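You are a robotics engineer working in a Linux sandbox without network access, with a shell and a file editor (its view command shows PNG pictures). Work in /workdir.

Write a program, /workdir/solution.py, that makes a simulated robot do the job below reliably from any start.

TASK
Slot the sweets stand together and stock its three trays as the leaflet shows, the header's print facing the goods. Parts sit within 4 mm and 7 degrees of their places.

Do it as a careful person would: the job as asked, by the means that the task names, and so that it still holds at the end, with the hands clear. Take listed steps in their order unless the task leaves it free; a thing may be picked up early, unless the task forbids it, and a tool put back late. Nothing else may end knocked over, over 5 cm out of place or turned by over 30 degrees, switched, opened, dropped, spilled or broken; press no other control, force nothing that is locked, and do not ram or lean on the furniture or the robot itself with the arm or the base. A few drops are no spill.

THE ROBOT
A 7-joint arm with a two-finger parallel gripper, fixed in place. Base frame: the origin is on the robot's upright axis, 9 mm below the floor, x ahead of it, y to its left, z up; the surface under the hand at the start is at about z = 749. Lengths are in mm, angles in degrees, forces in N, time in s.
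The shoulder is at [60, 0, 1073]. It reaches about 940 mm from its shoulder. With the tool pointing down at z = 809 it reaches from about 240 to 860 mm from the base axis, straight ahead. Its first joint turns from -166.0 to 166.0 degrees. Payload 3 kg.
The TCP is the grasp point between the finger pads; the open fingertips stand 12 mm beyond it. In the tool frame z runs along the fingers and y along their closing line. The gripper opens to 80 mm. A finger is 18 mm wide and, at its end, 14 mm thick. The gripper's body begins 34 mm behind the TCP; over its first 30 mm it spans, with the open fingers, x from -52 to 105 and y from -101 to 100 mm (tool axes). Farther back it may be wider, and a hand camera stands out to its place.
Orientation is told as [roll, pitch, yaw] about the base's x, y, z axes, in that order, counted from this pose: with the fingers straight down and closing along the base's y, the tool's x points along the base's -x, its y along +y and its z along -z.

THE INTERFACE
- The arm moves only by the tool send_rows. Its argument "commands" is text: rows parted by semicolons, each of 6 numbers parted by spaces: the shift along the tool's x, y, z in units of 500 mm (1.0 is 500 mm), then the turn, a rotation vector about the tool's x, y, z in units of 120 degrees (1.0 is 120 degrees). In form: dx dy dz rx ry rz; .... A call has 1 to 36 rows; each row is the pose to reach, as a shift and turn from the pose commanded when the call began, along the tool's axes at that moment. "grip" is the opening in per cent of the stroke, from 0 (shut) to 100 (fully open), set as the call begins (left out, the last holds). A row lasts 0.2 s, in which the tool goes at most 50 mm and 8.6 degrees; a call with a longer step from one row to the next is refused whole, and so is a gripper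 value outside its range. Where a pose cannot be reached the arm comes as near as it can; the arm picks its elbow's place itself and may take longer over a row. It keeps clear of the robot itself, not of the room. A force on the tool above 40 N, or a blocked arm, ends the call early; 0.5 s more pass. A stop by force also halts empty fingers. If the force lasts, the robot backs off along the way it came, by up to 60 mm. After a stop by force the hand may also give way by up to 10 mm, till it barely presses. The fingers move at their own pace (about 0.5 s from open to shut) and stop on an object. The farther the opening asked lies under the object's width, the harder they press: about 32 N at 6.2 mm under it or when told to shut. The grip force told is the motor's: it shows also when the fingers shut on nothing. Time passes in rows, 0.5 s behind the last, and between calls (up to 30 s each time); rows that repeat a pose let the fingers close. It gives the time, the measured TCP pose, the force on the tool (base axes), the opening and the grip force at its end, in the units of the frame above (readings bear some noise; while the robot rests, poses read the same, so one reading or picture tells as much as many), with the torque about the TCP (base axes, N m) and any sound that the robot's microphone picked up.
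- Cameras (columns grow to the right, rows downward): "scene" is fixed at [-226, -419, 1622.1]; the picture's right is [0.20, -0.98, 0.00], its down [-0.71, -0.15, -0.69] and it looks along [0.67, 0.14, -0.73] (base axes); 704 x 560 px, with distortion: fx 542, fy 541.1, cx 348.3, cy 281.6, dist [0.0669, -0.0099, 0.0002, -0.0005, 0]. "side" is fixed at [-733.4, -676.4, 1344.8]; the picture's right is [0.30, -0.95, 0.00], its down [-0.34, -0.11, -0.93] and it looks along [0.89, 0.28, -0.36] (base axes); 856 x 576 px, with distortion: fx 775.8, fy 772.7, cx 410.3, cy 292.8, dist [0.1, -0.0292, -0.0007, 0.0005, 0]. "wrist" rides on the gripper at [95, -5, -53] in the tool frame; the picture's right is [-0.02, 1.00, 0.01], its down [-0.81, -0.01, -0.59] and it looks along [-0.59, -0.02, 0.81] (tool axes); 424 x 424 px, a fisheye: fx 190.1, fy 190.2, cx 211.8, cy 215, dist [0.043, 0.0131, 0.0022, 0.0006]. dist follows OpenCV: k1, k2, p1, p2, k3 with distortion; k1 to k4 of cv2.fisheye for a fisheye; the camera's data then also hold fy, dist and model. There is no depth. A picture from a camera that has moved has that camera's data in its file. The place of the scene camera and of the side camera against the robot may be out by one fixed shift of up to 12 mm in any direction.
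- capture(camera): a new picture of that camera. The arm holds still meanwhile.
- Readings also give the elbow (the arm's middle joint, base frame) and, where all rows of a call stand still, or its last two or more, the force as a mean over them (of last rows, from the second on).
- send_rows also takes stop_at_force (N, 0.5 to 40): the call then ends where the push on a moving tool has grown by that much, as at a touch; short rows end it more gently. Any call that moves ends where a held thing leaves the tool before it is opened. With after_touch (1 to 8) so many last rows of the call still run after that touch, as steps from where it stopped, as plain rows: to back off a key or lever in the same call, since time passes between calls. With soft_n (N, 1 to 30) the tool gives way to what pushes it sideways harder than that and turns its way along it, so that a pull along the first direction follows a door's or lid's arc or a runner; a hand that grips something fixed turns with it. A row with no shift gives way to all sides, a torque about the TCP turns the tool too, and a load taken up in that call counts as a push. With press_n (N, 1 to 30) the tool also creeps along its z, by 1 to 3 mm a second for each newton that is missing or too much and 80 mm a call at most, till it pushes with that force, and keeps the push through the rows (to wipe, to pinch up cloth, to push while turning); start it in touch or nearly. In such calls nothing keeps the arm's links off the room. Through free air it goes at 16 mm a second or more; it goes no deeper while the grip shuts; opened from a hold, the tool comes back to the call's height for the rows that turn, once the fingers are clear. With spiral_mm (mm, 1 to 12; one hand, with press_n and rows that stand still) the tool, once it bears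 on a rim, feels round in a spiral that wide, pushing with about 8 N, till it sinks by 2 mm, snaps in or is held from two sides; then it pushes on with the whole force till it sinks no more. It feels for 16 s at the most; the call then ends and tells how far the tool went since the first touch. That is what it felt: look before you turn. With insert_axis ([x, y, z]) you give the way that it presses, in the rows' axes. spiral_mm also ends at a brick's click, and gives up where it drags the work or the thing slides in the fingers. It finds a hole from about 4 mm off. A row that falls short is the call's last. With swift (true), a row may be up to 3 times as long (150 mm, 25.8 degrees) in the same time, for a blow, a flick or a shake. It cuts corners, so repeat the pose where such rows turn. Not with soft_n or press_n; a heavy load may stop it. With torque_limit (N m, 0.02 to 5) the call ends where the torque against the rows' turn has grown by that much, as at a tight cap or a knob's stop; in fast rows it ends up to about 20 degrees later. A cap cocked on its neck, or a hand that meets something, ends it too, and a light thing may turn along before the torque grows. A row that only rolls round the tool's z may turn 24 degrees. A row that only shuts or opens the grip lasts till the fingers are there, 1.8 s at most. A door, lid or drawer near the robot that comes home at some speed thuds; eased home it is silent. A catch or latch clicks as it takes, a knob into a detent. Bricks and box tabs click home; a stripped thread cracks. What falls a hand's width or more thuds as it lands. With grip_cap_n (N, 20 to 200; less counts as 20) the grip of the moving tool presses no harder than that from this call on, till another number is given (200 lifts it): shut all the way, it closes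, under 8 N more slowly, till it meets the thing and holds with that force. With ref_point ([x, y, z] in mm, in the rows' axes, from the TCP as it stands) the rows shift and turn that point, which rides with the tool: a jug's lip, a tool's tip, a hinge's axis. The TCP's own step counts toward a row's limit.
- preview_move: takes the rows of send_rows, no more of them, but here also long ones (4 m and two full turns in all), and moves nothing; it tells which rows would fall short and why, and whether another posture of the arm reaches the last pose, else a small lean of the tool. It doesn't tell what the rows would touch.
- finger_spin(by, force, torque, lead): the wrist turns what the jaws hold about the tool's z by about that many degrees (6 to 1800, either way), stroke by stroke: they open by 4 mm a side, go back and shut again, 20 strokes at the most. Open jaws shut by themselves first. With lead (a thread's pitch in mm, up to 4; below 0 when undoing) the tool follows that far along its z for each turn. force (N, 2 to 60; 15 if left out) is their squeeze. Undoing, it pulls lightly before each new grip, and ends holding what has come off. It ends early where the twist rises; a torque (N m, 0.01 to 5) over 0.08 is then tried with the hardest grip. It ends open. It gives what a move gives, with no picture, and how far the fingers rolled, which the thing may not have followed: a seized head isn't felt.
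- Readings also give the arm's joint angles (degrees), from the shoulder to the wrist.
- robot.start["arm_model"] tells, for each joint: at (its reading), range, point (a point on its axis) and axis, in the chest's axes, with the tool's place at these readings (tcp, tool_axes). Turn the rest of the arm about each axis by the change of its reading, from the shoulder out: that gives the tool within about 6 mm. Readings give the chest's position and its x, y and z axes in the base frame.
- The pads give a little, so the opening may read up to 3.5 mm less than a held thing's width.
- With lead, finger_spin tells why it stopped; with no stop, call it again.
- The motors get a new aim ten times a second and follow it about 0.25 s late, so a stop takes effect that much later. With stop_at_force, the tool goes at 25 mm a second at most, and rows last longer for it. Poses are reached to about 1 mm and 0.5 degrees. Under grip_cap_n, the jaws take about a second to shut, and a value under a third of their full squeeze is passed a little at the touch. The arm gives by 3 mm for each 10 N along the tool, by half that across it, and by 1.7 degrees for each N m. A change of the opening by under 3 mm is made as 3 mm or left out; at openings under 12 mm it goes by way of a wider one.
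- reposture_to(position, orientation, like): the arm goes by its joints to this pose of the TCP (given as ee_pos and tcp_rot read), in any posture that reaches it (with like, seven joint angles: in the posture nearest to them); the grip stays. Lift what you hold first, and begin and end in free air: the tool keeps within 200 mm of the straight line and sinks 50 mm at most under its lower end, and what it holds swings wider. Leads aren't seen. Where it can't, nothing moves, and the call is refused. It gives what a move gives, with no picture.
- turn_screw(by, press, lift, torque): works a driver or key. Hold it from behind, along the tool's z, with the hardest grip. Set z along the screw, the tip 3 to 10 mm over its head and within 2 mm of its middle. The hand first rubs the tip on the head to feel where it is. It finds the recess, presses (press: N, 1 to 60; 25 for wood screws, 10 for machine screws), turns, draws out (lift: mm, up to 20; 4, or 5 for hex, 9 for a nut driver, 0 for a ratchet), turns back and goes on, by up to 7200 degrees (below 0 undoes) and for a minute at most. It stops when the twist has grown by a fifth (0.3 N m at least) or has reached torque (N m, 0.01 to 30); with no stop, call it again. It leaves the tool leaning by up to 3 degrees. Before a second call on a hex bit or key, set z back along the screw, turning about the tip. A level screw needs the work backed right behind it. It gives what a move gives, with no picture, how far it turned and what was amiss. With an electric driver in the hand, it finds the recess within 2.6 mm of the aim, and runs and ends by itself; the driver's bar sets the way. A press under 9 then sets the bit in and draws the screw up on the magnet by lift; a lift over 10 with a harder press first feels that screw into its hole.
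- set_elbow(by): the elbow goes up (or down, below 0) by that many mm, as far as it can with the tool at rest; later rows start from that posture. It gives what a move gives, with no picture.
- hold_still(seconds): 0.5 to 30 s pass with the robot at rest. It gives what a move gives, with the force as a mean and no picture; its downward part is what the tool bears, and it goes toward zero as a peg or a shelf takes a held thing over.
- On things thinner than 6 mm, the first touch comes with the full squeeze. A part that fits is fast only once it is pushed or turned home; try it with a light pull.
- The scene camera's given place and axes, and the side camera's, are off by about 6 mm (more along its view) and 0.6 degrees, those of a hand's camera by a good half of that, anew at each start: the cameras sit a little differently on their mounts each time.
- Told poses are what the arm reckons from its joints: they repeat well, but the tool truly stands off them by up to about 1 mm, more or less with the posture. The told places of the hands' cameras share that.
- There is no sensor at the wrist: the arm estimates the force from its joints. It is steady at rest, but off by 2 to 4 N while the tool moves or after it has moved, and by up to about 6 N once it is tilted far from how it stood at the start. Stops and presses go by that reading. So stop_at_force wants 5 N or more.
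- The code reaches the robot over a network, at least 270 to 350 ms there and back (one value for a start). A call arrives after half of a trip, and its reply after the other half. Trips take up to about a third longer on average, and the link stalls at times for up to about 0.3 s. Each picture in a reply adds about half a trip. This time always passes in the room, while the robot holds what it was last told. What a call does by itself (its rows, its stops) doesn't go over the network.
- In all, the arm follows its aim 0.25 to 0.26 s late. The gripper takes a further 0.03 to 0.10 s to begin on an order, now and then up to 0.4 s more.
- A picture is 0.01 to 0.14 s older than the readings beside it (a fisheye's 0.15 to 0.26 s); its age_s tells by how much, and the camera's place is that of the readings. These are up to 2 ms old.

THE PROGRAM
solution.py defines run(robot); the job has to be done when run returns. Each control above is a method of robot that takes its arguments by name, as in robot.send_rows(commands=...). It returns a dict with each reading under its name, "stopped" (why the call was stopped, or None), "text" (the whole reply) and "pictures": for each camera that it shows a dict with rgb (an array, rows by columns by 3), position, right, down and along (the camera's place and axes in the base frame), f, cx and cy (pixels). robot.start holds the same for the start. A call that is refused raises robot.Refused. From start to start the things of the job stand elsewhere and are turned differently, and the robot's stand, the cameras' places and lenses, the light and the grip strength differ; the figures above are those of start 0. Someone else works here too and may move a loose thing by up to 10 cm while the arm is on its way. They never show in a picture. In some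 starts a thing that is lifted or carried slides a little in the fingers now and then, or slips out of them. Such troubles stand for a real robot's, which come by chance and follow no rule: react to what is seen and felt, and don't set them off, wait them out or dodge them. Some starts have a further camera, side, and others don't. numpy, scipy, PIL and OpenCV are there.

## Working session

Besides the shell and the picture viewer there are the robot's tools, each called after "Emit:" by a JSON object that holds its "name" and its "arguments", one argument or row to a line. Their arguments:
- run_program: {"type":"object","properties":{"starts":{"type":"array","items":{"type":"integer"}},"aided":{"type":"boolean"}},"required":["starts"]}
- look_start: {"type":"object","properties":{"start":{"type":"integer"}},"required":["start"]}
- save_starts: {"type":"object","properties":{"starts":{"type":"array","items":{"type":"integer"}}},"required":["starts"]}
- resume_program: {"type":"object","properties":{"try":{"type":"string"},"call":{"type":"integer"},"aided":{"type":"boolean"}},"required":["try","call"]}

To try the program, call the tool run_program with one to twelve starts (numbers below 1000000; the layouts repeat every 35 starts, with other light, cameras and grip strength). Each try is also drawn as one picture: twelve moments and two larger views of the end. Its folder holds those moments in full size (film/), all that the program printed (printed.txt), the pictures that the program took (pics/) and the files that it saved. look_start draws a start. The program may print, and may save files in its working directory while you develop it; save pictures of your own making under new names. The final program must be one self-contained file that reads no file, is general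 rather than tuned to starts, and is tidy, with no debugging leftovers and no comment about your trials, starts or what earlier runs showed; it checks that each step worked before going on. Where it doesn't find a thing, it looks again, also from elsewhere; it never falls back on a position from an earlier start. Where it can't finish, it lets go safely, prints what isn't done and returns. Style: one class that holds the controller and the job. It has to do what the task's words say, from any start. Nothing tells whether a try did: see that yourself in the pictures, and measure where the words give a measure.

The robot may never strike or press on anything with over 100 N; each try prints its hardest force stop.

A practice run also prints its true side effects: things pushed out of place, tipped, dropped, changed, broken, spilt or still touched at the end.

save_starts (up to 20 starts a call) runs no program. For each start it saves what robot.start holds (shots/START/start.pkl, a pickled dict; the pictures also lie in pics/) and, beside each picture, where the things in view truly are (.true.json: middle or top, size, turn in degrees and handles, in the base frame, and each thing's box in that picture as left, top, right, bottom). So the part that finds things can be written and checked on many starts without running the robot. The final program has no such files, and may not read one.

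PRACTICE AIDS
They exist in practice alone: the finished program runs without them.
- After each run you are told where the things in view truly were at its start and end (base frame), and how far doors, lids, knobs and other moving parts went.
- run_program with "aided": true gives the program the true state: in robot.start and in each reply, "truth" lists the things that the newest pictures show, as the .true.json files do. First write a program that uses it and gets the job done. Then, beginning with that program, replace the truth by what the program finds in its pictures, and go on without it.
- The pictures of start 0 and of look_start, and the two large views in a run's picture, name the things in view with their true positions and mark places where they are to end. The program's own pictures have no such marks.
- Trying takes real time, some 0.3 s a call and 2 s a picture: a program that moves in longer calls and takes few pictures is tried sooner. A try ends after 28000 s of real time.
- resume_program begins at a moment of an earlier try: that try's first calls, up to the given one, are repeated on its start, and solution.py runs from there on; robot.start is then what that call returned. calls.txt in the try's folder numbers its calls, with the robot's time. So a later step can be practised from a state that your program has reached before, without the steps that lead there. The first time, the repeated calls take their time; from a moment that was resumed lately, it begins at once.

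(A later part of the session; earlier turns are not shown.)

```bash
cd /workdir && cat src/e_find.py
```

```text
    # --------------------------------------------------------------------------------- finding

    def sweep(self, radius=500, twist=0):
        """Pictures of the whole table, which lies round the middle of the scene camera's view."""
        bearing = heading(self.middle - self.shoulder)
        side = 1 if self.stance(self.tool)[1] < bearing else -1
        height = self.table + 370 - self.shoulder[2]
        return [self.look_from(self.posed([radius, bearing + side * aside, height, 0, 0, twist]))
                for aside in (-55, -33, -11, 11, 33, 55)]

    def survey(self):
        """Finds every thing of the job, with more pictures from elsewhere for those that are missed."""
        self.set_fingers(STROKE)
        views = self.sweep()
        self.parts = []
        sweeps = [(620, 60), (420, -60)]
        for what, find in [("base", self.find_base), ("leaflet", self.find_leaflet),
                           ("base's front", self.measure_base), ("rack", self.find_rack),
                           ("trays and goods", self.find_loose), ("order of the goods", self.read_leaflet)]:
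            while not find(views):
                if not sweeps:
                    raise Setback(f"cannot make out the {what}")
                views += self.sweep(*sweeps.pop(0))
        self.area = Delaunay([part.pose[:2, 3] for part in self.parts])
        self.list_steps()

    def find_base(self, views):
        found, = self.search(views, self.middle, 480, [self.outline(BASE, COLOURS["base"])], cell=6)
        self.base = new_part("base", found[0][1])
        self.base.seat = np.eye(4)
        return self.fit([[self.base]], views, (20, 20, 0, 0, 0, 5), WIDE, rig=RIG)[0] > 0.5

    def find_leaflet(self, views):
        foot = np.linspace(-Y, Y, 200) * SHEET_WIDTH / 2
        ends = np.vstack([patch(10, side * (SHEET_WIDTH / 2 + 25), 12, 14, 0) for side in (1, -1)])
        wanted = Record(points=foot, ways=np.tile(Y, (200, 1)), yaws=np.arange(0, 360, 2.5), patches=[
            (patch(10, 0, 12, SHEET_WIDTH - 30, 0), COLOURS["paper"]),
            (patch(-14, 0, 12, SHEET_WIDTH, 0), COLOURS["table"]), (ends, COLOURS["table"])])
        scale = self.scale
        for _, pose in self.search(views, self.base.pose[:3, 3], 850, [wanted], cell=5, count=6)[0]:
            self.leaflet = new_part("leaflet", pose @ turn(-SHEET_SLOPE * Y))
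            quality, = self.fit([[self.leaflet]], views, (15, 15, 15, 2, 4, 2), WIDE, rig=(0,) * 6 + (0.04, 0))
            self.leaflet.pose[:3, :3] *= self.scale / scale
            self.scale = scale
            if quality > 0.6:
                self.parts.append(self.leaflet)
                return True
        return False

    def measure_base(self, views):
        """Looks at the base from all sides, which calibrates the camera and shows the front's red strip."""
        views += [self.look_from(self.vantage(self.base.pose[:3, 3], *how)) for how in [
            (300, 180), (300, 90), (340, 0, 25), (340, 0, 0, -25), (340, 0, -25), (300, -90)]]
        quality, = self.fit([[self.base]], views, (20, 20, 0, 0, 0, 5), WIDE, rig=RIG)
        strip = np.linspace([-100.5, -100, 9], [-100.5, 100, 9], 20)
        front, back = [self.shows(views, self.base, carried(turn(a * Z), strip), "print") for a in (0, 180)]
        if back > front:
            self.base.pose = self.base.pose @ turn(180 * Z)
        if quality > 0.6:
            self.parts.append(self.base)
        return quality > 0.6

    def colours(self, views, part, points):
        """The tints of those points of a part that the pictures show."""
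        points = carried(self.sized(part.pose), points)
        return np.vstack([tint(sample(view.rgb, self.pixels(view, points[None]))[0])[
            self.in_sight(view, points, [part] + self.parts)] for view in views])

    def shows(self, views, part, points, colour):
        """How much the points of a part look like a colour, from 0 to 1."""
        alike = likeness(self.colours(views, part, points), COLOURS[colour])
        return alike.sum() / (len(alike) + 1)

    def nearest(self, views, pose, count=6):
        """The pictures that show a place best."""
        place = pose[None, :3, 3]
        return sorted(views, key=lambda view: (not self.in_sight(view, place, [])[0],
                                               norm(self.eye(view)[:3, 3] - place)))[:count]

    def find_rack(self, views):
        """Finds the header by its top edge and tries the ways in which the boards can stand beside it."""
        wanted = self.outline(HEADER, COLOURS["wood"], RACK_FLOOR)
        wanted.patches = [(patch(0, 0, 2, 260, 85), COLOURS["wood"])]
        tries = []
        for _, pose in self.search(views, self.base.pose[:3, 3], 650, [wanted], count=6)[0]:
            near = self.nearest(views, pose)
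            for side, way in itertools.product((0, 180), repeat=2):
                rack = pose @ turn(side * Z) @ self.offset(-RACK_PITCH)
                slots = [rack @ self.offset(x * RACK_PITCH, 0, RACK_FLOOR) for x in (1, 0, -1)]
                group = [new_part("rack", rack), new_part("header", slots[0])]
                group += [new_part("side board", slot @ turn((90 + way) * Z)) for slot in slots[1:]]
                tries.append((self.fit([group], near, (10, 15, 0, 0, 0, 3), (8, 5, 3, 2))[0], group, near))
        _, group, near = max(tries, key=lambda one: one[0])
        qualities = self.fit([[part] for part in group], near, (3, 3, 0, 0, 0, 0.5), (4, 3, 2, 2))
        if qualities.min() < 0.3:
            return False
        self.parts += group
        self.rack, header, self.rack_place = *group[:2], group[0].pose
        if self.print_side(views, header) < 0:
            header.pose = header.pose @ turn(180 * Z)
        return True

    def print_side(self, views, header):
        """Above 0 if the print is on the header's front as it is posed, below 0 if on its back."""
        face = carried(shift(-2.3, 0, 60) @ turn(90 * Y), patch(0, 0, 50, 220, 0))
        front, back = [self.shows(views, header, points, "print") - self.shows(views, header, points, "wood")
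                       for points in (face, face * [-1, 1, 1])]
        print("   print", round(front, 2), round(back, 2))
        return front - back

    def find_loose(self, views, centre=None, radius=700):
        """Finds the trays and goods that are not known: upright, then lying on the table, then lying
        on the stand. Tells whether all are known now."""
        table, stand = (self.middle if centre is None else centre, radius), (self.base.pose[:3, 3], 180)
        missing, known = Counter(LOOSE) - Counter(part.name for part in self.parts), len(self.parts)
        for region, levels, least in [(table, [], 0.8), (table, [0], 0.62), (stand, [20, 50, 80, 110], 0.7)]:
            ways = [(name, np.eye(4), SHAPES[name], 0) for name in +missing]
            ways += [(name, pose, body, level) for name in +missing if name in GOODS
                     for pose, body in falls(SHAPES[name]) for level in levels]
            wanted = [self.outline(body, COLOURS[name], level - SHAPES[name].round * pose[2, 3])
                      for name, pose, body, level in ways]
            tries = []
            for (name, pose, _, level), found in zip(ways, self.search(views, *region, wanted)):
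                for score, spot in found:
                    if score > 0.1:
                        part = new_part(name, spot @ self.scaled(shift(z=level) @ pose))
                        tries.append((score, self.settle(part, self.nearest(views, spot)), part))
            for score, quality, part in sorted(tries, key=lambda one: -one[0] * one[1] ** 2):
                if quality > least and missing[part.name] and not any(self.clash(part, other) for other in self.parts):
                    missing[part.name] -= 1
                    self.parts.append(part)
        for part in self.parts[known:]:
            if not upright(part.pose):
                self.find_top(part)
        return not +missing

    def settle(self, part, views):
        """Fits a thing that the search has turned up. What has fallen over may lean on something."""
        quality, = self.fit([[part]], views, (8, 8, 0, 0, 0, 8), (3, 2, 2))
        if not upright(part.pose):
            flat = quality, part.pose
            leaning = self.fit([[part]], views, (8,) * 6)[0] - 0.1, part.pose
            quality, part.pose = max(flat, leaning, key=lambda one: one[0])
        return quality

    def find_top(self, part):
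        """Looks at lying goods from both sides to tell by their print which end is their top."""
        depth, width, height = part.shape.size
        middle = carried(self.sized(part.pose), height / 2 * Z)
        views = [self.look_from(self.vantage(middle, 220, *how)) for how in [(0, 0, 20), (80, 20), (-80, -20)]]
        self.fit([[part]], views, (2,) * 6, NEAR)
        band = np.linspace([depth / 2 + 0.3, -width / 4, 0], [depth / 2 + 0.3, width / 4, 0], 9) * [1, not part.shape.round, 1]
        band = np.vstack([carried(turn(a * Z), band) for a in HANDLING[part.shape].twins])
        marked, plain = [norm(self.colours(views, part, band + share * height * Z) - tint(COLOURS[part.name]), axis=1)
                         for share in (MARKS[part.name], 1 - MARKS[part.name])]
        print("   top", marked.mean().round(2), plain.mean().round(2), len(marked))
        if len(marked) and len(plain) and marked.mean() < plain.mean():
            part.pose = part.pose @ self.offset(z=height) @ turn(180 * X)

    def clash(self, part, other, depth=2):
        """Whether two parts would be in the same place."""
        points = carried(inv(self.sized(other.pose)) @ self.sized(part.pose),
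                         np.vstack([skin(part.shape.boxes, 12), part.shape.boxes.mean(1)]))
        return depth_in(other.shape.boxes, points).max() > depth

    def read_leaflet(self, views):
        """Reads off the leaflet's view from above which goods go into which pocket."""
        panel = carried(self.sized(self.leaflet.pose), PANEL)
        view = self.look_from(self.vantage(panel, 230, inward=-15))
        self.fit([[self.leaflet]], [view], (6, 6, 6, 1, 2, 1), WIDE)

        def printed(points):
            return sample(view.rgb, self.pixels(view, carried(self.sized(self.leaflet.pose), points)))

        paper = np.median(printed(PANEL + patch(0, 65, 60, 6, 0)[None])[0], axis=0)
        spot = patch(0, 0, 4, 8, 0)
        readings = []
        for slip in itertools.product(range(-9, 10), range(-9, 10), [0]):
            stock, worst = [], 0
            for tier in TIERS:
                spots = PANEL + slip + PANEL_SCALE * np.array([[[tier.x, y, 0]] for y in tier.pockets]) + spot
                seen = tint(printed(spots) * 255 / paper)
                unlike = norm(seen[:, None] - tint([[COLOURS[name]] for name in tier.stock]), axis=3).mean(2)
                pockets, goods = linear_sum_assignment(unlike)
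                stock.append([tier.stock[k] for k in goods])
                worst += unlike[pockets, goods].mean() / len(TIERS)
            readings.append((worst, stock))
        worst, self.stock = min(readings)
        return worst < 0.3

    def stand(self):
        return [part for part in self.parts if part.seat is not None]

    def group_of(self, part):
        """The part with all that moves with it; what stands on the table comes first."""
        racked = [self.rack] + [p for p in self.parts if p.shape in (BOARD, HEADER) and p.seat is None
                                and norm((p.pose - self.rack.pose)[:3, 3]) < 45]
        return next((group for group in (self.stand(), racked) if part in group), [part])

    def shown(self, group, views):
        """How many edge points of a group the best of the pictures should show."""
        return max(sum(len(self.edges(view, part, self.parts)[0]) for part in group) for view in views)

    def strays(self, views, place, radius):
        """Fits the things round a place anew, and gives the groups that the pictures show to have gone."""
        gone = []
        for part in self.parts:
            group = self.group_of(part)
            if part in (self.leaflet, self.held, *group[1:]) or norm(part.pose[:2, 3] - place[:2]) > radius:
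                continue
            if self.shown(group, views) > 0.25 * sum(len(p.shape.points) for p in group):
                poses = [p.pose for p in group]
                if self.fit([group], self.nearest(views, part.pose), ON_TABLE, NEAR)[0] < 0.5:
                    gone.append(group)
                    for p, pose in zip(group, poses):
                        p.pose = pose
        return gone

    def follow(self, group, views):
        """Finds the stand or the rack again after it has been moved."""
        back = inv(self.sized(group[0].pose))
        points = np.vstack([carried(back @ self.sized(p.pose), p.shape.points) for p in group])
        ways = np.vstack([p.shape.ways @ (inv(group[0].pose) @ p.pose)[:3, :3].T for p in group])
        level = (abs(ways[:, 2]) < 0.1) & (points[:, 2] > 10)
        points[:, 2] = (points[:, 2] / 3).round() * 3
        wanted = Record(points=points[level], ways=ways[level], patches=[],
                        yaws=heading(group[0].pose[:3, 0]) + np.arange(-60, 61, 2.5))
        seats = [inv(group[0].pose) @ part.pose for part in group]
        tries = []
        for _, pose in self.search(views, group[0].pose[:3, 3], 300, [wanted], count=6)[0]:
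            copy = [new_part(part.name, pose @ seat) for part, seat in zip(group, seats)]
            known, self.parts = self.parts, [part for part in self.parts if part not in group]
            tries.append((self.fit([copy], views, ON_TABLE)[0], copy))
            self.parts = known
        quality, copy = max(tries, key=lambda one: one[0])
        if quality > 0.5:
            for part, found in zip(group, copy):
                part.pose = found.pose
            if group[0] is self.rack:
                self.rack_place = self.rack.pose
        return quality > 0.5

    def take_stock(self, place):
        """Looks round a place, then farther afield, till every thing is known again."""
        place = np.array([*place[:2], self.table])
        views = [self.look_from(self.vantage(place, 320, twist)) for twist in (90, 0, -70)]
        for sweep in [None, (500, 0), (620, 60)]:
            views += self.sweep(*sweep) if sweep else []
            gone = self.strays(views, place, np.inf if sweep else 250)
            self.parts = [part for part in self.parts if [part] not in gone or part in (self.base, self.rack)]
            followed = [self.follow(group, self.nearest(views, group[0].pose))
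                        for group in gone if group[0] in self.parts]
            for part in self.group_of(self.rack)[1:]:
                self.fit([[part]], self.nearest(views, part.pose), HANDLING[part.shape].rest)
            if self.find_loose(views, *(self.middle, 700) if sweep else (place, 300)) and all(followed):
                return
```

```bash
cd /workdir && sed -n 1,250p src/f_handle.py
```

```text
    # -------------------------------------------------------------------------------- planning

    def access(self, reliefs, pose, width, plays, drop=0.0):
        """The cheapest way to have the hand round a part at a tool pose: its cost, the fingers'
        opening and how far above the pose the hand has to stay."""
        strain = max(self.strain(pose), self.strain(shift(z=HOVER + 20) @ pose))
        strain += sum(15 * (norm(amount(inv(other) @ pose)) < 20) for other in self.thwarted)
        ways = [(np.inf, 0, 0)]
        for play in plays if strain < np.inf else ():
            opening = np.clip(width + play, 12.5, STROKE)
            points = self.bulk(pose, opening)
            rise = max(0, self.overlap(reliefs[0], points))
            if rise <= drop:
                tight = sum(3 * (self.overlap(relief, points) - relief.margin > rise) for relief in reliefs[1:])
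                ways.append((strain + tight + rise / 2 + 16 / play, opening, rise))
        return min(ways)

    def plan(self, part, goal, start=None):
        """The best way to hold a part both where it is and at a goal, or None."""
        how = HANDLING[part.shape]
        start = part.pose if start is None else start
        reliefs = [self.relief(margin, part) for margin in (1, 3, 7)]
        best = None
        for way in sorted(how.holds, key=lambda way: way.cost):
            bound = (best.cost if best else np.inf) - way.cost
            pose, width = self.offset(*way.place) @ way.pose, way.width * self.scale
            if bound < 3:
                break
            (taking, opening, _), first = min(
                (self.access(reliefs, start @ turn(a * Z) @ pose, width, (18, 12, 6)), a) for a in how.twins)
            if taking >= bound:
                continue
            (putting, release, rise), last = min(
                (self.access(reliefs, goal @ turn(a * Z) @ pose, width, (10, 5), how.drop), a) for a in how.twins)
            if taking + putting < bound:
                best = Record(part=part, cost=way.cost + taking + putting, hold=turn(first * Z) @ pose, width=width,
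                              twin=turn((last - first) * Z), opening=opening, release=release, rise=rise,
                              start=start, goal=goal, seat=None)
        return best

    # -------------------------------------------------------------------------------- handling

    def feel(self, goal):
        """Goes slowly to a pose unless the arm touches something; one stop by force may be noise."""
        arrived = self.slide(self.stepped(goal), step=5, stop_at_force=9)
        if not arrived and "blocked" not in self.reading["text"]:
            arrived = self.slide(self.stepped(goal), step=5, stop_at_force=9)
        if not arrived:
            self.thwarted.append(goal)
        return arrived

    def pick(self, plan):
        part = plan.part
        self.set_fingers(plan.opening)
        grasp = part.pose @ plan.hold
        high = self.overlap(self.relief(TRAVEL_MARGIN, floor=GOODS_HEIGHT), self.bulk(grasp, plan.opening))
        for height in (high, HOVER) if high > HOVER + 25 else (max(high, HOVER),):
            above = self.posed(self.within_reach(self.stance(shift(z=height) @ part.pose @ plan.hold)))
            if height < high:
                self.slide(above)
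            else:
                self.travel(above)
            view = self.look()
            if (self.strays([view], part.pose[:3, 3], 160)
                    or self.fit([[part]], [view], HANDLING[part.shape].rest, NEAR)[0] < 0.5
                    or norm((part.pose @ plan.hold - grasp)[:3, 3]) > 6):
                raise Setback(f"things have moved round the {part.name}")
        if not self.feel(part.pose @ plan.hold):
            raise Setback(f"something is in the way of the {part.name}")
        self.set_fingers(0, grip_cap_n=HANDLING[part.shape].squeeze)
        print("   width", self.reading["width"], round(plan.width, 1), self.reading["finger_force"])
        if abs(self.reading["width"] - plan.width) > min(4, plan.width / 2):
            self.set_fingers(plan.opening)
            raise Setback(f"the fingers missed the {part.name}")
        slip = amount(inv(self.tool) @ part.pose @ plan.hold) * [1, 0, 1, 0, 1, 0]
        self.held, self.grip, self.task = part, motion(slip) @ inv(plan.hold), plan
        plan.start, part.pose, part.seat = part.pose, self.tool @ self.grip, None

    def sight_held(self, view):
        """Fits the held part: close to how it was gripped, unless it has plainly slid since."""
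        part = self.held
        frame = shift(*self.tool[:3, 3]) @ turn((heading(self.tool[:3, 1]) - 90) * Z)
        gripped = part.pose = self.tool @ self.grip
        firm, = self.fit([[part]], [view], (0.3, 0.25, 0.05, 0.1, 0.2, 0.1), (3, 2, 2), frame)
        best, pose = firm + HANDLING[part.shape].doubt, part.pose
        for angle in (0, 2.5, -2.5, 5, -5, 8, -8):
            part.pose = about(frame, turn(angle * Y)) @ gripped
            quality, = self.fit([[part]], [view], (0, 0.25, 4, 0.1, 4, 0.1), WIDE, frame)
            if quality > best:
                best, pose, self.grip = quality, part.pose, inv(self.tool) @ part.pose
        part.pose = pose

    def fit_stand(self, views):
        stand = self.stand()
        if self.shown(stand, views) > 60 and all(
                self.fit([stand], views, (3, 3, 0.3, 0, 0, 1), reaches)[0] < least
                for reaches, least in ((NEAR, 0.75), (WIDE, 0.5))):
            raise Setback("the stand has moved")

    def sight(self, support):
        """Sees in one picture where the held part is and where it is to go."""
        view = self.look()
        self.sight_held(view)
        self.fit_stand([view])
        if support.shape not in (BASE, BOARD):
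            self.fit([[support]], [view], HANDLING[support.shape].play, (3, 2, 2))

    def release(self, opening):
        self.held = None
        self.set_fingers(opening)
        self.slide(shift(z=HOVER) @ self.tool, step=8)

    def support(self, model, place):
        """The part of the stand that bears a part at a place on the base."""
        return min((part for part in self.stand() if part.shape is BEARERS[model]),
                   key=lambda part: norm(part.seat[:3, 3] - place))

    def entries(self, plan, seat):
        """The held part's gates, with the parts that they lead into, and its tipped pose on the
        base. The end of a tray or of the header that is away from the camera goes first."""
        how = HANDLING[plan.part.shape]
        flip = turn(180 * Z * (plan.hold[1, 0] > 0.5))
        entries = []
        for gate in how.gates:
            point = carried(flip, gate.point) * self.scale
            place = carried(self.offset(z=gate.rim) @ seat @ plan.twin, point)
            support = self.support(plan.part.shape, place)
            entries.append(Record(gate=gate, point=point, support=support, nudges=iter(gate.nudges),
                                  rim=carried(inv(support.seat), place)))
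        return entries, seat @ plan.twin @ about(flip, turn(how.tip))

    def gap(self, entry):
        """The way from a gate's point on the held part to its rim."""
        return carried(entry.support.pose, entry.rim) - carried(self.held.pose, entry.point)

    def passed(self, entry):
        return self.gap(entry)[2] > entry.gate.depth / 2

    def enter(self, entry, tipped):
        """One try to pass a gate. The arm gives where the part meets the rim; it is then lifted again."""
        part, axes = self.held, self.base.pose[:2, :2]
        nudge = next(entry.nudges, None)
        if nudge is None:
            raise Setback(f"the {part.name} does not go in")
        point = carried(inv(self.tool) @ part.pose, entry.point)
        goal = self.tool if tipped is None else self.base.pose @ tipped @ inv(part.pose) @ self.tool
        target = carried(entry.support.pose, entry.rim) + [*axes @ nudge, 2.5]
        above = self.stepped(shift(*target - carried(goal, point)) @ goal, point, (axes / entry.gate.slack).T,
                             0.01 if tipped is None else (0.5, 0.5, 0.3))
        stroke = entry.gate.depth + 2.5
        path = [about(self.base.pose, shift(*way)) @ above for way in [*entry.gate.sway, -stroke * Z]]
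        self.slide(above, above, *path, step=2.1, stop_at_force=2 * entry.gate.depth)
        print("   gate", entry.gate.point[1:], nudge.round(1), self.passed(entry), (-self.gap(entry) @ self.base.pose[:3, :3]).round(1), "stop" if self.reading["stopped"] else self.reading["ft_force"][2])
        if not self.passed(entry):
            self.slide(shift(z=round(self.gap(entry)[2] + 4) if self.reading["stopped"] else stroke + 1) @ self.tool)

    def insert(self, plan):
        """Takes the held part to its seat, through one gate after the other, and lets go."""
        part, seat = plan.part, plan.seat
        entries, tipped = self.entries(plan, seat)
        rim = entries[0].gate.rim * self.scale + 2.1 * norm(HANDLING[part.shape].tip)

        def over(height):
            return shift(z=height) @ self.base.pose @ tipped @ inv(part.pose) @ self.tool

        ahead = about(self.base.pose, shift(0 if part.name in GOODS else -8))
        points = carried(self.sized(ahead @ self.base.pose @ tipped), skin(part.shape.boxes, 4))
        high = max(rim + 8, self.overlap(self.relief(6, part), points)) + 12
        self.travel(ahead @ over(high))
        self.sight(entries[0].support)
        self.slide(self.stepped(over(high)))
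        if not self.feel(over(rim + 4)):
            raise Setback(f"something is in the place of the {part.name}")
        while not all(map(self.passed, entries)):
            self.sight(entries[0].support)
            entry = next((entry for entry in entries if not self.passed(entry)), entries[-1])
            self.enter(entry, None if entry in entries[1:][-1:] else tipped)

        level = self.base.pose @ seat @ plan.twin
        level[:2, 3] = part.pose[:2, 3]
        height = plan.rise + 2 if plan.rise else -1.5 if part.name in GOODS else -3
        for force in (10, 22):
            goal = shift(z=height) @ level @ inv(part.pose) @ self.tool
            if len(entries) == 1:
                goal = shift(z=round((goal - self.tool)[2, 3])) @ self.tool
            if (self.slide(self.stepped(goal, (inv(self.tool) @ part.pose)[:3, 3]), step=2, stop_at_force=force)
                    or (part.pose - level)[2, 3] < plan.rise + 1):
                break
        print("   off", amount(about(inv(self.base.pose @ seat), part.pose @ inv(self.base.pose @ seat @ plan.twin))).round(1), self.reading["ft_force"])
        if (part.pose - level)[2, 3] > max(height + 1.5, 3):
            self.sight_held(self.look())
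            ends = carried(self.sized(part.pose), part.shape.size * [[0.5, 0.5, 0], [-0.5, -0.5, 0]])
            print("   ends", (ends[:, 2] - level[2, 3]).round(1))
            if ends[:, 2].max() - level[2, 3] > 0.75 * entries[-1].gate.rim * self.scale:
                raise Setback(f"the {part.name} has caught on the rim")
        self.release(plan.release)
        part.pose, part.seat = level @ inv(plan.twin), seat
        if part.shape is BOARD:
            self.press_home(part)
        if part.name in GOODS and self.open_steps():
            self.check_seats([part], [self.look()])
            if part.seat is seat:
                return
            part.pose, part.seat = self.base.pose @ seat, seat
        self.inspect()
        self.straighten()
        if part.seat is None:
            raise Setback(f"the {part.name} does not sit right")

    def press_home(self, board):
        """Presses with shut fingers on a board's front tab, which the tight slot holds back."""
        reliefs = [self.relief(margin) for margin in (1, 7, 14)]
        poses = [board.pose @ self.offset(*way.place) @ way.pose for way in PRESSES]
        costs = [way.cost + self.access(reliefs, pose, 0, [12])[0] for way, pose in zip(PRESSES, poses)]
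        pose = poses[np.argmin(costs)]
        if min(costs) < np.inf:
            self.travel(shift(z=30) @ pose)
            self.set_fingers(0)
            self.slide(shift(z=-6) @ pose, step=3, stop_at_force=25)
            print("   press", round(min(costs), 1), self.stance(pose).round(), (self.tool - pose)[:3, 3].round(1), self.reading["ft_force"])
            self.slide(shift(z=30) @ pose, step=3)

    def check_seats(self, parts, views):
        """Fits parts of the stand in and over their seats; those that are not in them lose their seat."""
        self.fit_stand(views)
        bearers = [BEARERS[part.shape] for part in self.stand()[1:]]
        for part in parts:
            how, seated = HANDLING[part.shape], part.pose
            rim = how.gates[-1].rim
            fits = [(self.fit([[part]], views, how.play, NEAR)[0] + 0.1, part.pose)]
            if part.shape in bearers:
                continue
            for lift, angles in [(rim / 2, how.askew), (rim / 2, -how.askew), (rim, 0 * X)]:
                part.pose = seated @ motion([0, 0, lift, *angles])
                fits.append((self.fit([[part]], views, (2,) * 6, NEAR)[0], part.pose))
            quality, part.pose = max(fits, key=lambda one: one[0])
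            error = carried(inv(self.base.pose @ part.seat), part.pose[:3, 3])
            print("   sits", part.name, np.round([f[0] for f in fits], 2), error.round(1), (tilt(part.pose[:3, 2]) @ self.base.pose[:3, :3]).round(1)[:2])
            highest = abs(error[2]) + abs(part.pose[2, :2]) @ part.shape.size[:2] / 2
            if quality < 0.55 or norm(error[:2]) > 7 or highest > 3.5 + 2.5 * (part.name in GOODS) or norm(tilt(part.pose[:3, 2])) > 5:
                part.seat = None
            else:
                part.pose = fits[0][1]

    def inspect(self):
        """Looks at the stand from above each of its sides and checks all that is in it."""
        views = []
        for y in SIDES:
            target = carried(self.sized(self.base.pose), [20, 0.8 * y, 90])
```

```bash
cd /workdir && sed -n 251,480p src/f_handle.py
```

```text
            twist = self.stance(shift(*target - self.base.pose[:3, 3]) @ self.base.pose @ FINGERS_DOWN)[5]
            views.append(self.look_from(self.vantage(target, 270, np.clip(twist, -90, 180))))
        self.fit_stand(views)
        self.fit([[self.base]], views, ON_TABLE, (3, 2, 2))
        self.check_seats(self.stand()[1:], views)
        for part in self.stand():
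            if part.shape is HEADER and self.print_side(views, part) < -0.3:
                part.pose, part.seat = part.pose @ turn(180 * Z), None

    def straighten(self):
        """The boards have play in the base, so the stand may lean. Draws it upright by its header."""
        for header in 2 * [part for part in self.stand() if part.shape is HEADER]:
            lean, seat = (inv(self.base.pose) @ header.pose)[1, 3], header.seat
            if seat is not None and abs(lean) > 1.8 and (plan := self.plan(header, header.pose)):
                print("   leant", round(lean, 1))
                self.pick(plan)
                header.seat = seat
                self.slide(self.stepped(about(self.base.pose, shift(y=-lean)) @ self.tool), step=1, stop_at_force=15)
                self.release(plan.opening)
                self.inspect()

    def set_down(self, plan):
        """Puts the held part on the table."""
        def over(height):
            return shift(z=plan.rise + height) @ plan.goal @ plan.twin @ inv(self.held.pose) @ self.tool

        self.travel(over(20))
        self.sight_held(self.look())
        self.slide(over(15), over(-3), step=2, stop_at_force=8)
        self.release(plan.release)
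        plan.part.pose = plan.goal @ plan.twin

    def free_spots(self, part):
        """Upright poses on the table with room round them, well away from the leaflet, from the
        stand and from all that lies behind the stand."""
        def ground(parts):
            return np.vstack([carried(self.sized(p.pose), skin(p.shape.boxes, 15)) - self.shoulder for p in parts])[:, :2]

        grid = np.array([radius * turn(bearing * Z)[:2, 0]
                         for radius in range(380, 720, 20) for bearing in range(-120, 120, 2)])
        grid = grid[self.area.find_simplex(self.shoulder[:2] + grid) >= 0]
        tall = np.vstack([factor * ground([self.base, self.leaflet]) for factor in (1, 1.3, 1.6)])
        room = np.minimum(cKDTree(ground(p for p in self.parts if p is not part)).query(grid)[0],
                          cKDTree(tall).query(grid)[0] - 80).clip(None, part.shape.size.max() / 2 + 90)
        grid += self.shoulder[:2]
        order = np.argsort(norm(grid - part.pose[:2, 3], axis=1) / 30 - room)
        return [shift(*grid[k], self.table) @ turn(yaw * Z) for k in order[:12:4] for yaw in range(0, 180, 30)]

    def move_aside(self, part, goal=None):
        """Stands a part on a free spot, and on one from which it can be taken to its goal, if given.
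        What lies so that the hand cannot stand it up is first laid down another way round."""
        spots = self.free_spots(part)
        stages = [(spot, goal) for spot in spots]
        if not upright(part.pose):
            fall = max((pose @ turn(a * Z) for pose, _ in falls(part.shape) for a in (0, 180)),
                       key=lambda pose: pose[2, :3] @ part.pose[2, :3])
            stages += [(spot @ turn(a * Z) @ self.scaled(fall), spot @ turn(heading(fall[:2, 1]) * Z - 90 * Z))
                       for spot in spots for a in (0, 180)]
        for spot, after in stages:
            if (after is None or self.plan(part, after, spot)) and (plan := self.plan(part, spot)):
                self.pick(plan)
                self.set_down(plan)
                return True
        return False

    def effort(self, group, change):
        """What it would cost to put up the stand if the rack were moved."""
        known, total = self.parts, 0
        moved = [new_part(part.name, change @ part.pose) for part in group]
        self.parts = [part for part in known if part not in group] + moved
        for name, seat in self.open_frame():
            plans = [] if name in LOOSE or total > HOPELESS else self.plans(name, seat)
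            total += 0 if name in LOOSE else plans[0].cost if plans else HOPELESS
            self.parts.remove(plans[0].part if plans else self.spare(name)[0])
            self.parts.append(new_part(name, self.base.pose @ seat, seat))
        self.parts = known
        return total

    def draw_rack(self):
        """Draws the rack by one of its parts, if a part in it is hard to reach. It stays near its place."""
        group = self.group_of(self.rack)
        centre = shift(*self.rack_place[:3, 3])
        inward = heading(self.shoulder - centre[:3, 3])
        plans = [plan for part in group[1:] if (plan := self.plan(part, part.pose))]
        bound, best = self.effort(group, np.eye(4)) - 22, None
        print("   effort", round(bound + 22))
        for (pull, aside), angle in itertools.product(
                [(0, 0), (20, 0), (38, 0), (38, 45), (38, -45)], (0, -11, 11, -22, 22)):
            change = (shift(*pull * turn((inward + aside) * Z)[:3, 0]) @ about(centre, turn(angle * Z))
                      @ self.rack_place @ inv(self.rack.pose))
            cost = pull / 8 + abs(angle) / 4
            if plans and cost + 20 < bound and not any(
                    self.clash(new_part(part.name, change @ part.pose), other, -8)
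                    for part in group for other in self.parts if other not in group):
                cost += self.effort(group, change)
                if cost < bound:
                    bound, best = cost, change
        if best is not None:
            print("   draw", amount(inv(centre) @ best @ centre).round(), round(bound))
            plan = min(plans, key=lambda plan: plan.cost)
            self.pick(plan)
            poses = [best @ part.pose for part in group]
            self.feel(shift(z=2) @ best @ self.tool)
            self.release(plan.opening)
            for part, pose in zip(group, poses):
                part.pose = pose
        return best is not None

    # --------------------------------------------------------------------------------- the job

    def list_steps(self):
        """The leaflet's steps; each has the names and seats of the parts that it adds."""
        self.steps = [[("side board", self.offset(0, y, SLOT_FLOOR)) for y in SIDES[::-1]]]
        self.steps += [[(tier.tray, self.offset(tier.x, 0, SLOT_FLOOR + tier.z))] for tier in TIERS]
        self.steps += [[("header", self.offset(POST, 0, SLOT_FLOOR + 130))]]
        self.steps += [[(name, self.offset(tier.x, y, SLOT_FLOOR + tier.z + POCKET_FLOOR))
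                        for name, y in zip(stock, tier.pockets)] for tier, stock in zip(TIERS, self.stock)]

    def open_steps(self):
        steps = [[(name, seat) for name, seat in step if not any(part.seat is seat for part in self.parts)]
                 for step in self.steps]
        return [step for step in steps if step]

    def open_frame(self):
        """The open seats of the stand's own parts."""
        return [(name, seat) for step in self.open_steps() for name, seat in step if name not in GOODS]

    def spare(self, name):
        return [part for part in self.parts if part.name == name and part.seat is None]

    def plans(self, name, seat):
        """The ways to fill a seat, the best first."""
        plans = [plan for part in self.spare(name) if (plan := self.plan(part, self.base.pose @ seat))]
        return sorted(plans, key=lambda plan: plan.cost)

    def clear_surroundings(self):
        """Moves those goods away that the hand could not get at once the stand is up."""
        coming = [new_part(name, self.base.pose @ seat) for name, seat in self.open_frame()]
        for part in [part for part in self.parts if coming and part.name in GOODS]:
            if part not in self.moved_aside and norm((part.pose - self.base.pose)[:2, 3]) < 400:
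                known, self.parts = self.parts, [self.leaflet, *self.stand(), *coming]
                plan = self.plan(part, part.pose)
                self.parts = known
                if (plan is None or plan.cost > 26) and self.move_aside(part):
                    self.moved_aside.append(part)

    def add_part(self, step):
        """Puts in one of the parts of a step, or makes it possible to."""
        for name, seat in step:
            for plan in self.plans(name, seat)[:1]:
                plan.seat = seat
                self.pick(plan)
                self.slide(shift(z=25) @ self.tool, step=6)
                self.insert(plan)
                return
        for name, seat in step:
            if any(self.move_aside(part, self.base.pose @ seat) for part in self.spare(name) if name in LOOSE):
                return
        if step[0][0] not in LOOSE and self.draw_rack():
            return
        wanted = [part for name, _ in step for part in self.spare(name)]
        beside = [(norm((part.pose - other.pose)[:2, 3]) - other.shape.size[1] / 2, part)
                  for other in wanted for name in set(LOOSE) for part in self.spare(name) if part not in wanted]
        if not any(far < 130 and self.move_aside(part) for far, part in sorted(beside, key=lambda one: one[0])):
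            raise Setback(f"cannot get hold of the {step[0][0]}")

    def recover(self):
        """Finds things again after a setback, and puts down what the hand still holds."""
        place = self.tool[:3, 3]
        self.slide(shift(z=25) @ self.tool, step=4)
        self.take_stock(place)
        if self.held and self.task.seat is None:
            self.set_down(self.task)
        elif self.held and self.held.name in LOOSE and self.task.start[2, 3] < self.table + 3:
            self.put_back()
        elif self.held:
            self.insert(self.task)

    def put_back(self):
        plan = self.task
        plan.goal, plan.release, plan.rise = plan.start @ inv(plan.twin), plan.opening, 0
        self.set_down(plan)

    def advance(self):
        """Does the next piece of the job."""
        if not self.steps:
            self.survey()
        if len(self.group_of(self.rack)) == 4:
            self.draw_rack()
        self.clear_surroundings()
        self.add_part(self.open_steps()[0])

    def build(self):
        """Goes on till all is in its place, or till many tries in a row have brought nothing."""
        most, tries, work = 0, 0, self.advance
        while (self.open_steps() or not self.steps) and tries < 10:
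            try:
                work()
                work = self.advance
            except (Setback, self.robot.Refused) as setback:
                print(f"Setback: {setback}")
                work = self.recover if self.steps else self.advance
            most, tries = (len(self.stand()), 0) if len(self.stand()) > most else (most, tries + 1)

    def leave(self):
        """Empties the hand and takes it clear of the work."""
        for work in (lambda: self.held and self.put_back(),
                     lambda: self.held and self.release(self.task.opening),
                     lambda: self.travel(self.rest_pose())):
            with contextlib.suppress(Setback, self.robot.Refused):
                work()

    def run(self):
        try:
            self.build()
        finally:
            self.leave()
            left = [name for step in self.open_steps() for name, _ in step] if self.steps else ["everything"]
            print("Not done: " + ", ".join(left) if left else "The stand is built and stocked.")


def run(robot):
    SweetsStand(robot).run()
```

```bash
cd /workdir && cat build.sh devrun.py stub_full.py stub_part.py stub_res.py off.py rep.sh ed.py
```

```text
cat src/*.py > sol.py
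grep -v 'print("   ' sol.py > final.py
python3 -c "import sol,final"
"""dev harness: logs the calls, traces the fits, keeps checkpoints"""
import sys,pickle,time,traceback,copy,glob,os
sys.path.insert(0,'/workdir')
import numpy as np,cv2,sol
np.set_printoptions(suppress=True)
from sol import *
import warnings;warnings.filterwarnings('ignore',message='Gimbal')
def show(T): return np.r_[T[:3,3],Rotation.from_matrix(T[:3,:3]).as_euler('xyz',degrees=True)].round(1).tolist()
def strip(r):
    r=dict(r)
    if r.get('pictures'): r['pictures']={k:{**v,'rgb':cv2.imencode('.png',np.asarray(v['rgb']))[1]} for k,v in r['pictures'].items()}
    return r
def dress(r):
    r=dict(r)
    if r.get('pictures'): r['pictures']={k:{**v,'rgb':cv2.imdecode(v['rgb'],1)} for k,v in r['pictures'].items()}
    return r
class Log:
    def __init__(s,r): s.r=r;s.start=r.start;s.Refused=r.Refused;s.f=open('log.pkl','wb');s.n=0;pickle.dump(('start',{},strip(r.start)),s.f)
    def __getattr__(s,m):
        def call(**k):
            o=getattr(s.r,m)(**k);s.n+=1;pickle.dump((m,k,strip(o)),s.f);s.f.flush()
            if m not in('capture','set_elbow') and (o['stopped'] and k.get('stop_at_force')!=10 or 'out of reach' in o['text'] or 'sound' in o['text'] or 'spiral_mm' in k):
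                print('  !%d'%s.n,o['ft_force'],[l.replace('the force on the tool changed by as much as was asked','F').split('; the commanded')[0] for l in o['text'].split('\n') if l.split(':')[0] not in KNOWN])
            return o
        return call
KNOWN={'t','ee_pos','tcp_rot','ft_force','ft_torque','width','finger_force','joint angles','elbow','chest position','chest axes',"joints allow a turn about the tool's z of"}
def read(f):
    L=[];f=open(f,'rb')
    try:
        while 1:L.append(pickle.load(f))
    except (EOFError,pickle.UnpicklingError): return L
class End(BaseException):pass
class Replay:
    class Refused(Exception):pass
    def __init__(s,d,n=0): s.L=read(d+'/log.pkl');s.start=dress(s.L[0][2]);s.n=n
    def __getattr__(s,m):
        def call(**k):
            s.n+=1
            if s.n>=len(s.L): raise End
            if m=='capture':
                while s.L[s.n][0]!=m: s.S.reading=s.L[s.n][2];s.n+=1
            elif s.L[s.n][0]=='capture': s.n-=1;return s.S.reading
            return dress(s.L[s.n][2])
        return call
ALL=dict(SHAPES,base=BASE,rack=RACK,leaflet=LEAFLET)
class P(pickle.Pickler):
    def persistent_id(s,o):
        for k,v in ALL.items():
            if o is v: return k
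        for k,v in enumerate(TIERS):
            if o is v: return k
class U(pickle.Unpickler):
    def persistent_load(s,k): return TIERS[k] if isinstance(k,int) else ALL[k]
import io
def freeze(o): b=io.BytesIO();P(b).dump(o);return b.getvalue()
def thaw(b): return U(io.BytesIO(b)).load()
class Dev(SweetsStand):
    quiet=True;store=None
    def state(s): return freeze({k:({a:b for a,b in v.items() if a!='pictures'} if k=='reading' else v) for k,v in s.__dict__.items() if k not in('robot','store')})
    def look(s,*a,**k):
        v=super().look(*a,**k);v.n=s.robot.n
        if s.store: pickle.dump(('look',v.n,s.state()),s.store);s.store.flush()
        return v
    def mark(s,name):
        print('== %s @%d t=%.0f cpu=%.0f'%(name,s.robot.n,s.reading['t'],time.process_time()))
        if s.store: pickle.dump(('mark',s.robot.n,s.state()),s.store);s.store.flush()
    def survey(s):
        super().survey();s.quiet=False;s.mark('surveyed')
    def add_part(s,step):
        s.mark(step[0][0]);super().add_part(step)
    def pick(s,p):
        T=p.part.pose@p.hold
        print('   plan',p.part.name,'cost %.1f open %d/%d rise %.1f'%(p.cost,p.opening-p.width,p.release-p.width,p.rise),show(p.hold@FINGERS_DOWN),s.stance(T).round().tolist());super().pick(p)
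    def sight_held(s,v):
        g=s.grip;super().sight_held(v)
        if s.grip is not g: print('   SLID',v.n,amount(s.grip@inv(g)).round(1).tolist())
    def move_aside(s,p,*a):
        o=super().move_aside(p,*a);print('ASIDE',p.name,o);return o
    def unwind(s): print('UNWIND',s.reading['joint angles']);super().unwind()
    def strays(s,*a):
        g=super().strays(*a)
        if g: print('GONE',[(x[0].name,x[0].pose[:2,3].round().tolist()) for x in g],s.robot.n)
        return g
    def find_loose(s,*a):
        n=len(s.parts);o=super().find_loose(*a)
        if s.area: print('FOUND',o,[(p.name,show(p.pose)) for p in s.parts[n:]])
        return o
    def fit(s,groups,views,*a,**k):
        old=[g[0].pose for g in groups];q=super().fit(groups,views,*a,**k)
        if not s.quiet and sys._getframe(1).f_code.co_name in('fit_stand','sight','pick') and (min(q)<.7 or norm((old[0]-groups[0][0].pose)[:3,3])>1.5):
            print('   fit',sys._getframe(1).f_code.co_name,[v.n for v in views][-3:],'; '.join('%s q%.2f %s'%(g[0].name,x,amount(inv(o)@g[0].pose).round(1).tolist()) for g,o,x in zip(groups,old,q)))
        return q
def blank(robot,st):
    S=Dev.__new__(Dev);S.__init__(Record(start=pickle.load(open('/workdir/shots/0/start.pkl','rb'))));S.__dict__.update(thaw(st));S.robot=robot
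    if S.rack and S.rack_place is None: S.rack_place=S.rack.pose
    return S
def at(d,n):
    """offline: the state just before picture n, and that picture"""
    d=glob.glob('/workdir/runs/'+d+'*')[0]
    if d not in CACHE: CACHE[d]=(read(d+'/states.pkl'),Replay(d))
    st,r=CACHE[d];k,n,b=[x for x in st if x[0]=='look' and x[1]>=n][0]
    r.n=n-1;S=blank(r,b);r.S=S;S.quiet=True;return S,S.look(**r.L[n][1])
CACHE={}
def begin(robot,resume=None):
    r=Log(robot)
    if resume:
        S=blank(r,[x for x in read('/workdir/runs/%s/states.pkl'%resume[0]) if x[0]=='mark' and x[1]==resume[1]][0][2])
        if 'ee_pos' in robot.start: S.reading=robot.start
    else: S=Dev(r)
    S.store=open('states.pkl','wb');return S
import sys; sys.path.insert(0,'/workdir')
from devrun import *
def run(robot):
    S=begin(robot)
    sys.stdout=open('out.txt','w',buffering=1)
    try:
        S.run();S.mark('END')
    except Exception: print('FAILED',traceback.format_exc()[-900:])
import sys; sys.path.insert(0,'/workdir')
from devrun import *
def run(robot):
    S=begin(robot)
    sys.stdout=open('out.txt','w',buffering=1)
    old=Dev.add_part
    def add(s,step):
        if step[0][0]!='side board': raise End
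        old(s,step)
    Dev.add_part=add
    try:
        S.build()
    except End: print('stocked')
    except Exception: print('FAILED',traceback.format_exc()[-900:])
    S.mark('END')
import sys; sys.path.insert(0,'/workdir')
from devrun import *
STEPS=1
CASES=[('026_start33',492),('026_start34',226)]
def run(robot):
    r=robot.start
    def far(c):
        o=read('/workdir/runs/%s/log.pkl'%c[0])[c[1]][2]
        w=lambda r:np.array(r['ee_pos'] if 'ee_pos' in r else r['pictures']['wrist']['position'])
        return norm(w(o)-w(r))
    S=begin(robot,min(CASES,key=far))
    sys.stdout=open('out.txt','w',buffering=1);S.quiet=False
    try:
        for _ in range(STEPS): S.advance()
        if not STEPS: S.run()
        S.mark('END')
    except Exception: print('FAILED',traceback.format_exc()[-900:])
from devrun import *
from common import tile,truth
def overlay(S,view,parts=None,f=2,crop=None,gain=1):
    im=cv2.resize(np.asarray(view.lens['rgb'])[...,::-1],None,fx=f,fy=f,interpolation=cv2.INTER_CUBIC)
    im=np.clip(im*float(gain),0,255).astype(np.uint8)
    for p in (S.parts if parts is None else parts):
        P,_=S.edges(view,p,S.parts)
        for x,y in np.round((S.pixels(view,P)+.5)*f-.5).astype(int): im[y,x]=(0,255,0) if p is not S.held else (255,255,0)
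    if crop: im=im[crop[1]*f:crop[3]*f,crop[0]*f:crop[2]*f].copy()
    cv2.putText(im,str(view.n),(0,15),0,.6,(0,255,255),2)
    return im
def save(ims,n): cv2.imwrite('/workdir/v/a.png',tile(ims,n))
def looks(d):
    at(d,0);return [x[1] for x in CACHE[glob.glob('/workdir/runs/'+d+'*')[0]][0] if x[0]=='look']
def peaks(S,v,part,a,b,w,th=6):
    """edge positions along a line a..b in the part's frame, averaged over +-w"""
    a,b=np.array(a,float),np.array(b,float);n=int(norm(b-a)*20);L=np.linspace(a,b,n);P=L[None]+np.linspace(-1,1,9)[:,None,None]*np.array(w)
    p=sample(v.rgb,S.pixels(v,carried(S.sized(part.pose),P)),cv2.INTER_CUBIC).mean(0)
    from scipy.ndimage import gaussian_filter1d as G;from scipy.signal import find_peaks
    g=norm(G(p,3,axis=0,order=1),axis=1)*20;k=find_peaks(g,height=th*3,distance=14)[0];ax=abs(b-a).argmax()
    return L[k,ax].round(2).tolist()
def zoom(d,n,f=5,w=55):
    S,v=at(d,n);c=S.pixels(v,S.held.pose[None,:3,3])[0].astype(int).clip(w,424-w)
    return overlay(S,v,f=f,crop=(c[0]-w,c[1]-w,c[0]+w,c[1]+w),gain=1.2)
def why(S,p,pose,sel=lambda w:True,play=6):
    R=S.relief(1,p);how=HANDLING[p.shape]
    for w in how.holds:
        for a in list(how.twins)[:2]:
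            if not sel(w): continue
            T=pose@turn(a*Z)@S.offset(*w.place)@w.pose;P=S.bulk(T,max(12.5,w.width*S.scale+play))
            c,r=(P[:,:2]+ROOM+.5).astype(int).T;o=R.heights[r,c]-P[:,2]+S.table+1;k=o.argmax()
            print('     ',a,show(w.pose@FINGERS_DOWN)[2:],'strain %.1f'%S.strain(T),S.stance(T).round()[[0,3,4,5]],'lift %.1f'%o[k],carried(inv(T),P[k]).round())
def track(d,names=('board','tray')):
    """changes of the true places during an aided run"""
    L=read(glob.glob('/workdir/runs/'+d+'*')[0]+'/log.pkl');seen=set()
    for n,(m,k,o) in enumerate(L):
        for t in o.get('truth') or []:
            key=(t['name'],tuple(t['centre']),t['yaw'],t['tilt'],tuple(t['foot_top_z']))
            if key not in seen and any(x in t['name'] for x in names):
                seen.add(key)
                if n>30: print(n,*key)
def log(d): at(d,0);return CACHE[glob.glob('/workdir/runs/'+d+'*')[0]][1].L
def calls(d,a,b):
    for n,(m,k,o) in list(enumerate(log(d)))[a:b]:
        print(n,m[:4],{x:y for x,y in k.items() if x not in('commands','camera')},*([] if m=='capture' else [o['ee_pos'],o['tcp_rot'],o['ft_force'],o['width'],(o['stopped'] or '')[:30]]))
def true(d,n,name): return [(t['centre'],t['yaw'],t['tilt']) for t in log(d)[n][2].get('truth',[]) if name in t['name']]
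# brief report of a batch
for d in runs/$1_start*; do echo "## $d steps $(grep -c '^== ' $d/out.txt) misses $(grep -c 'gate.*False' $d/out.txt) $(grep -E "= END|Not done|stocked" $d/out.txt)"
grep -E "Setback|GONE|FOUND .*\[.+\]|ends|leant|ASIDE|draw|Error|Refused|sound|reach$2" $d/out.txt | cut -c1-170 | uniq -c | head -${3:-14}; done
def edit(p,*pairs):
    """(old,new) or ((from,upto),new)"""
    p='/workdir/'+p;s=open(p).read()
    for a,b in pairs:
        if isinstance(a,tuple):
            i=s.index(a[0]);j=s.index(a[1],i) if a[1] else len(s);s=s[:i]+b+s[j:]
        else:
            assert a in s,(p,a);s=s.replace(a,b)
    open(p,'w').write(s)
```

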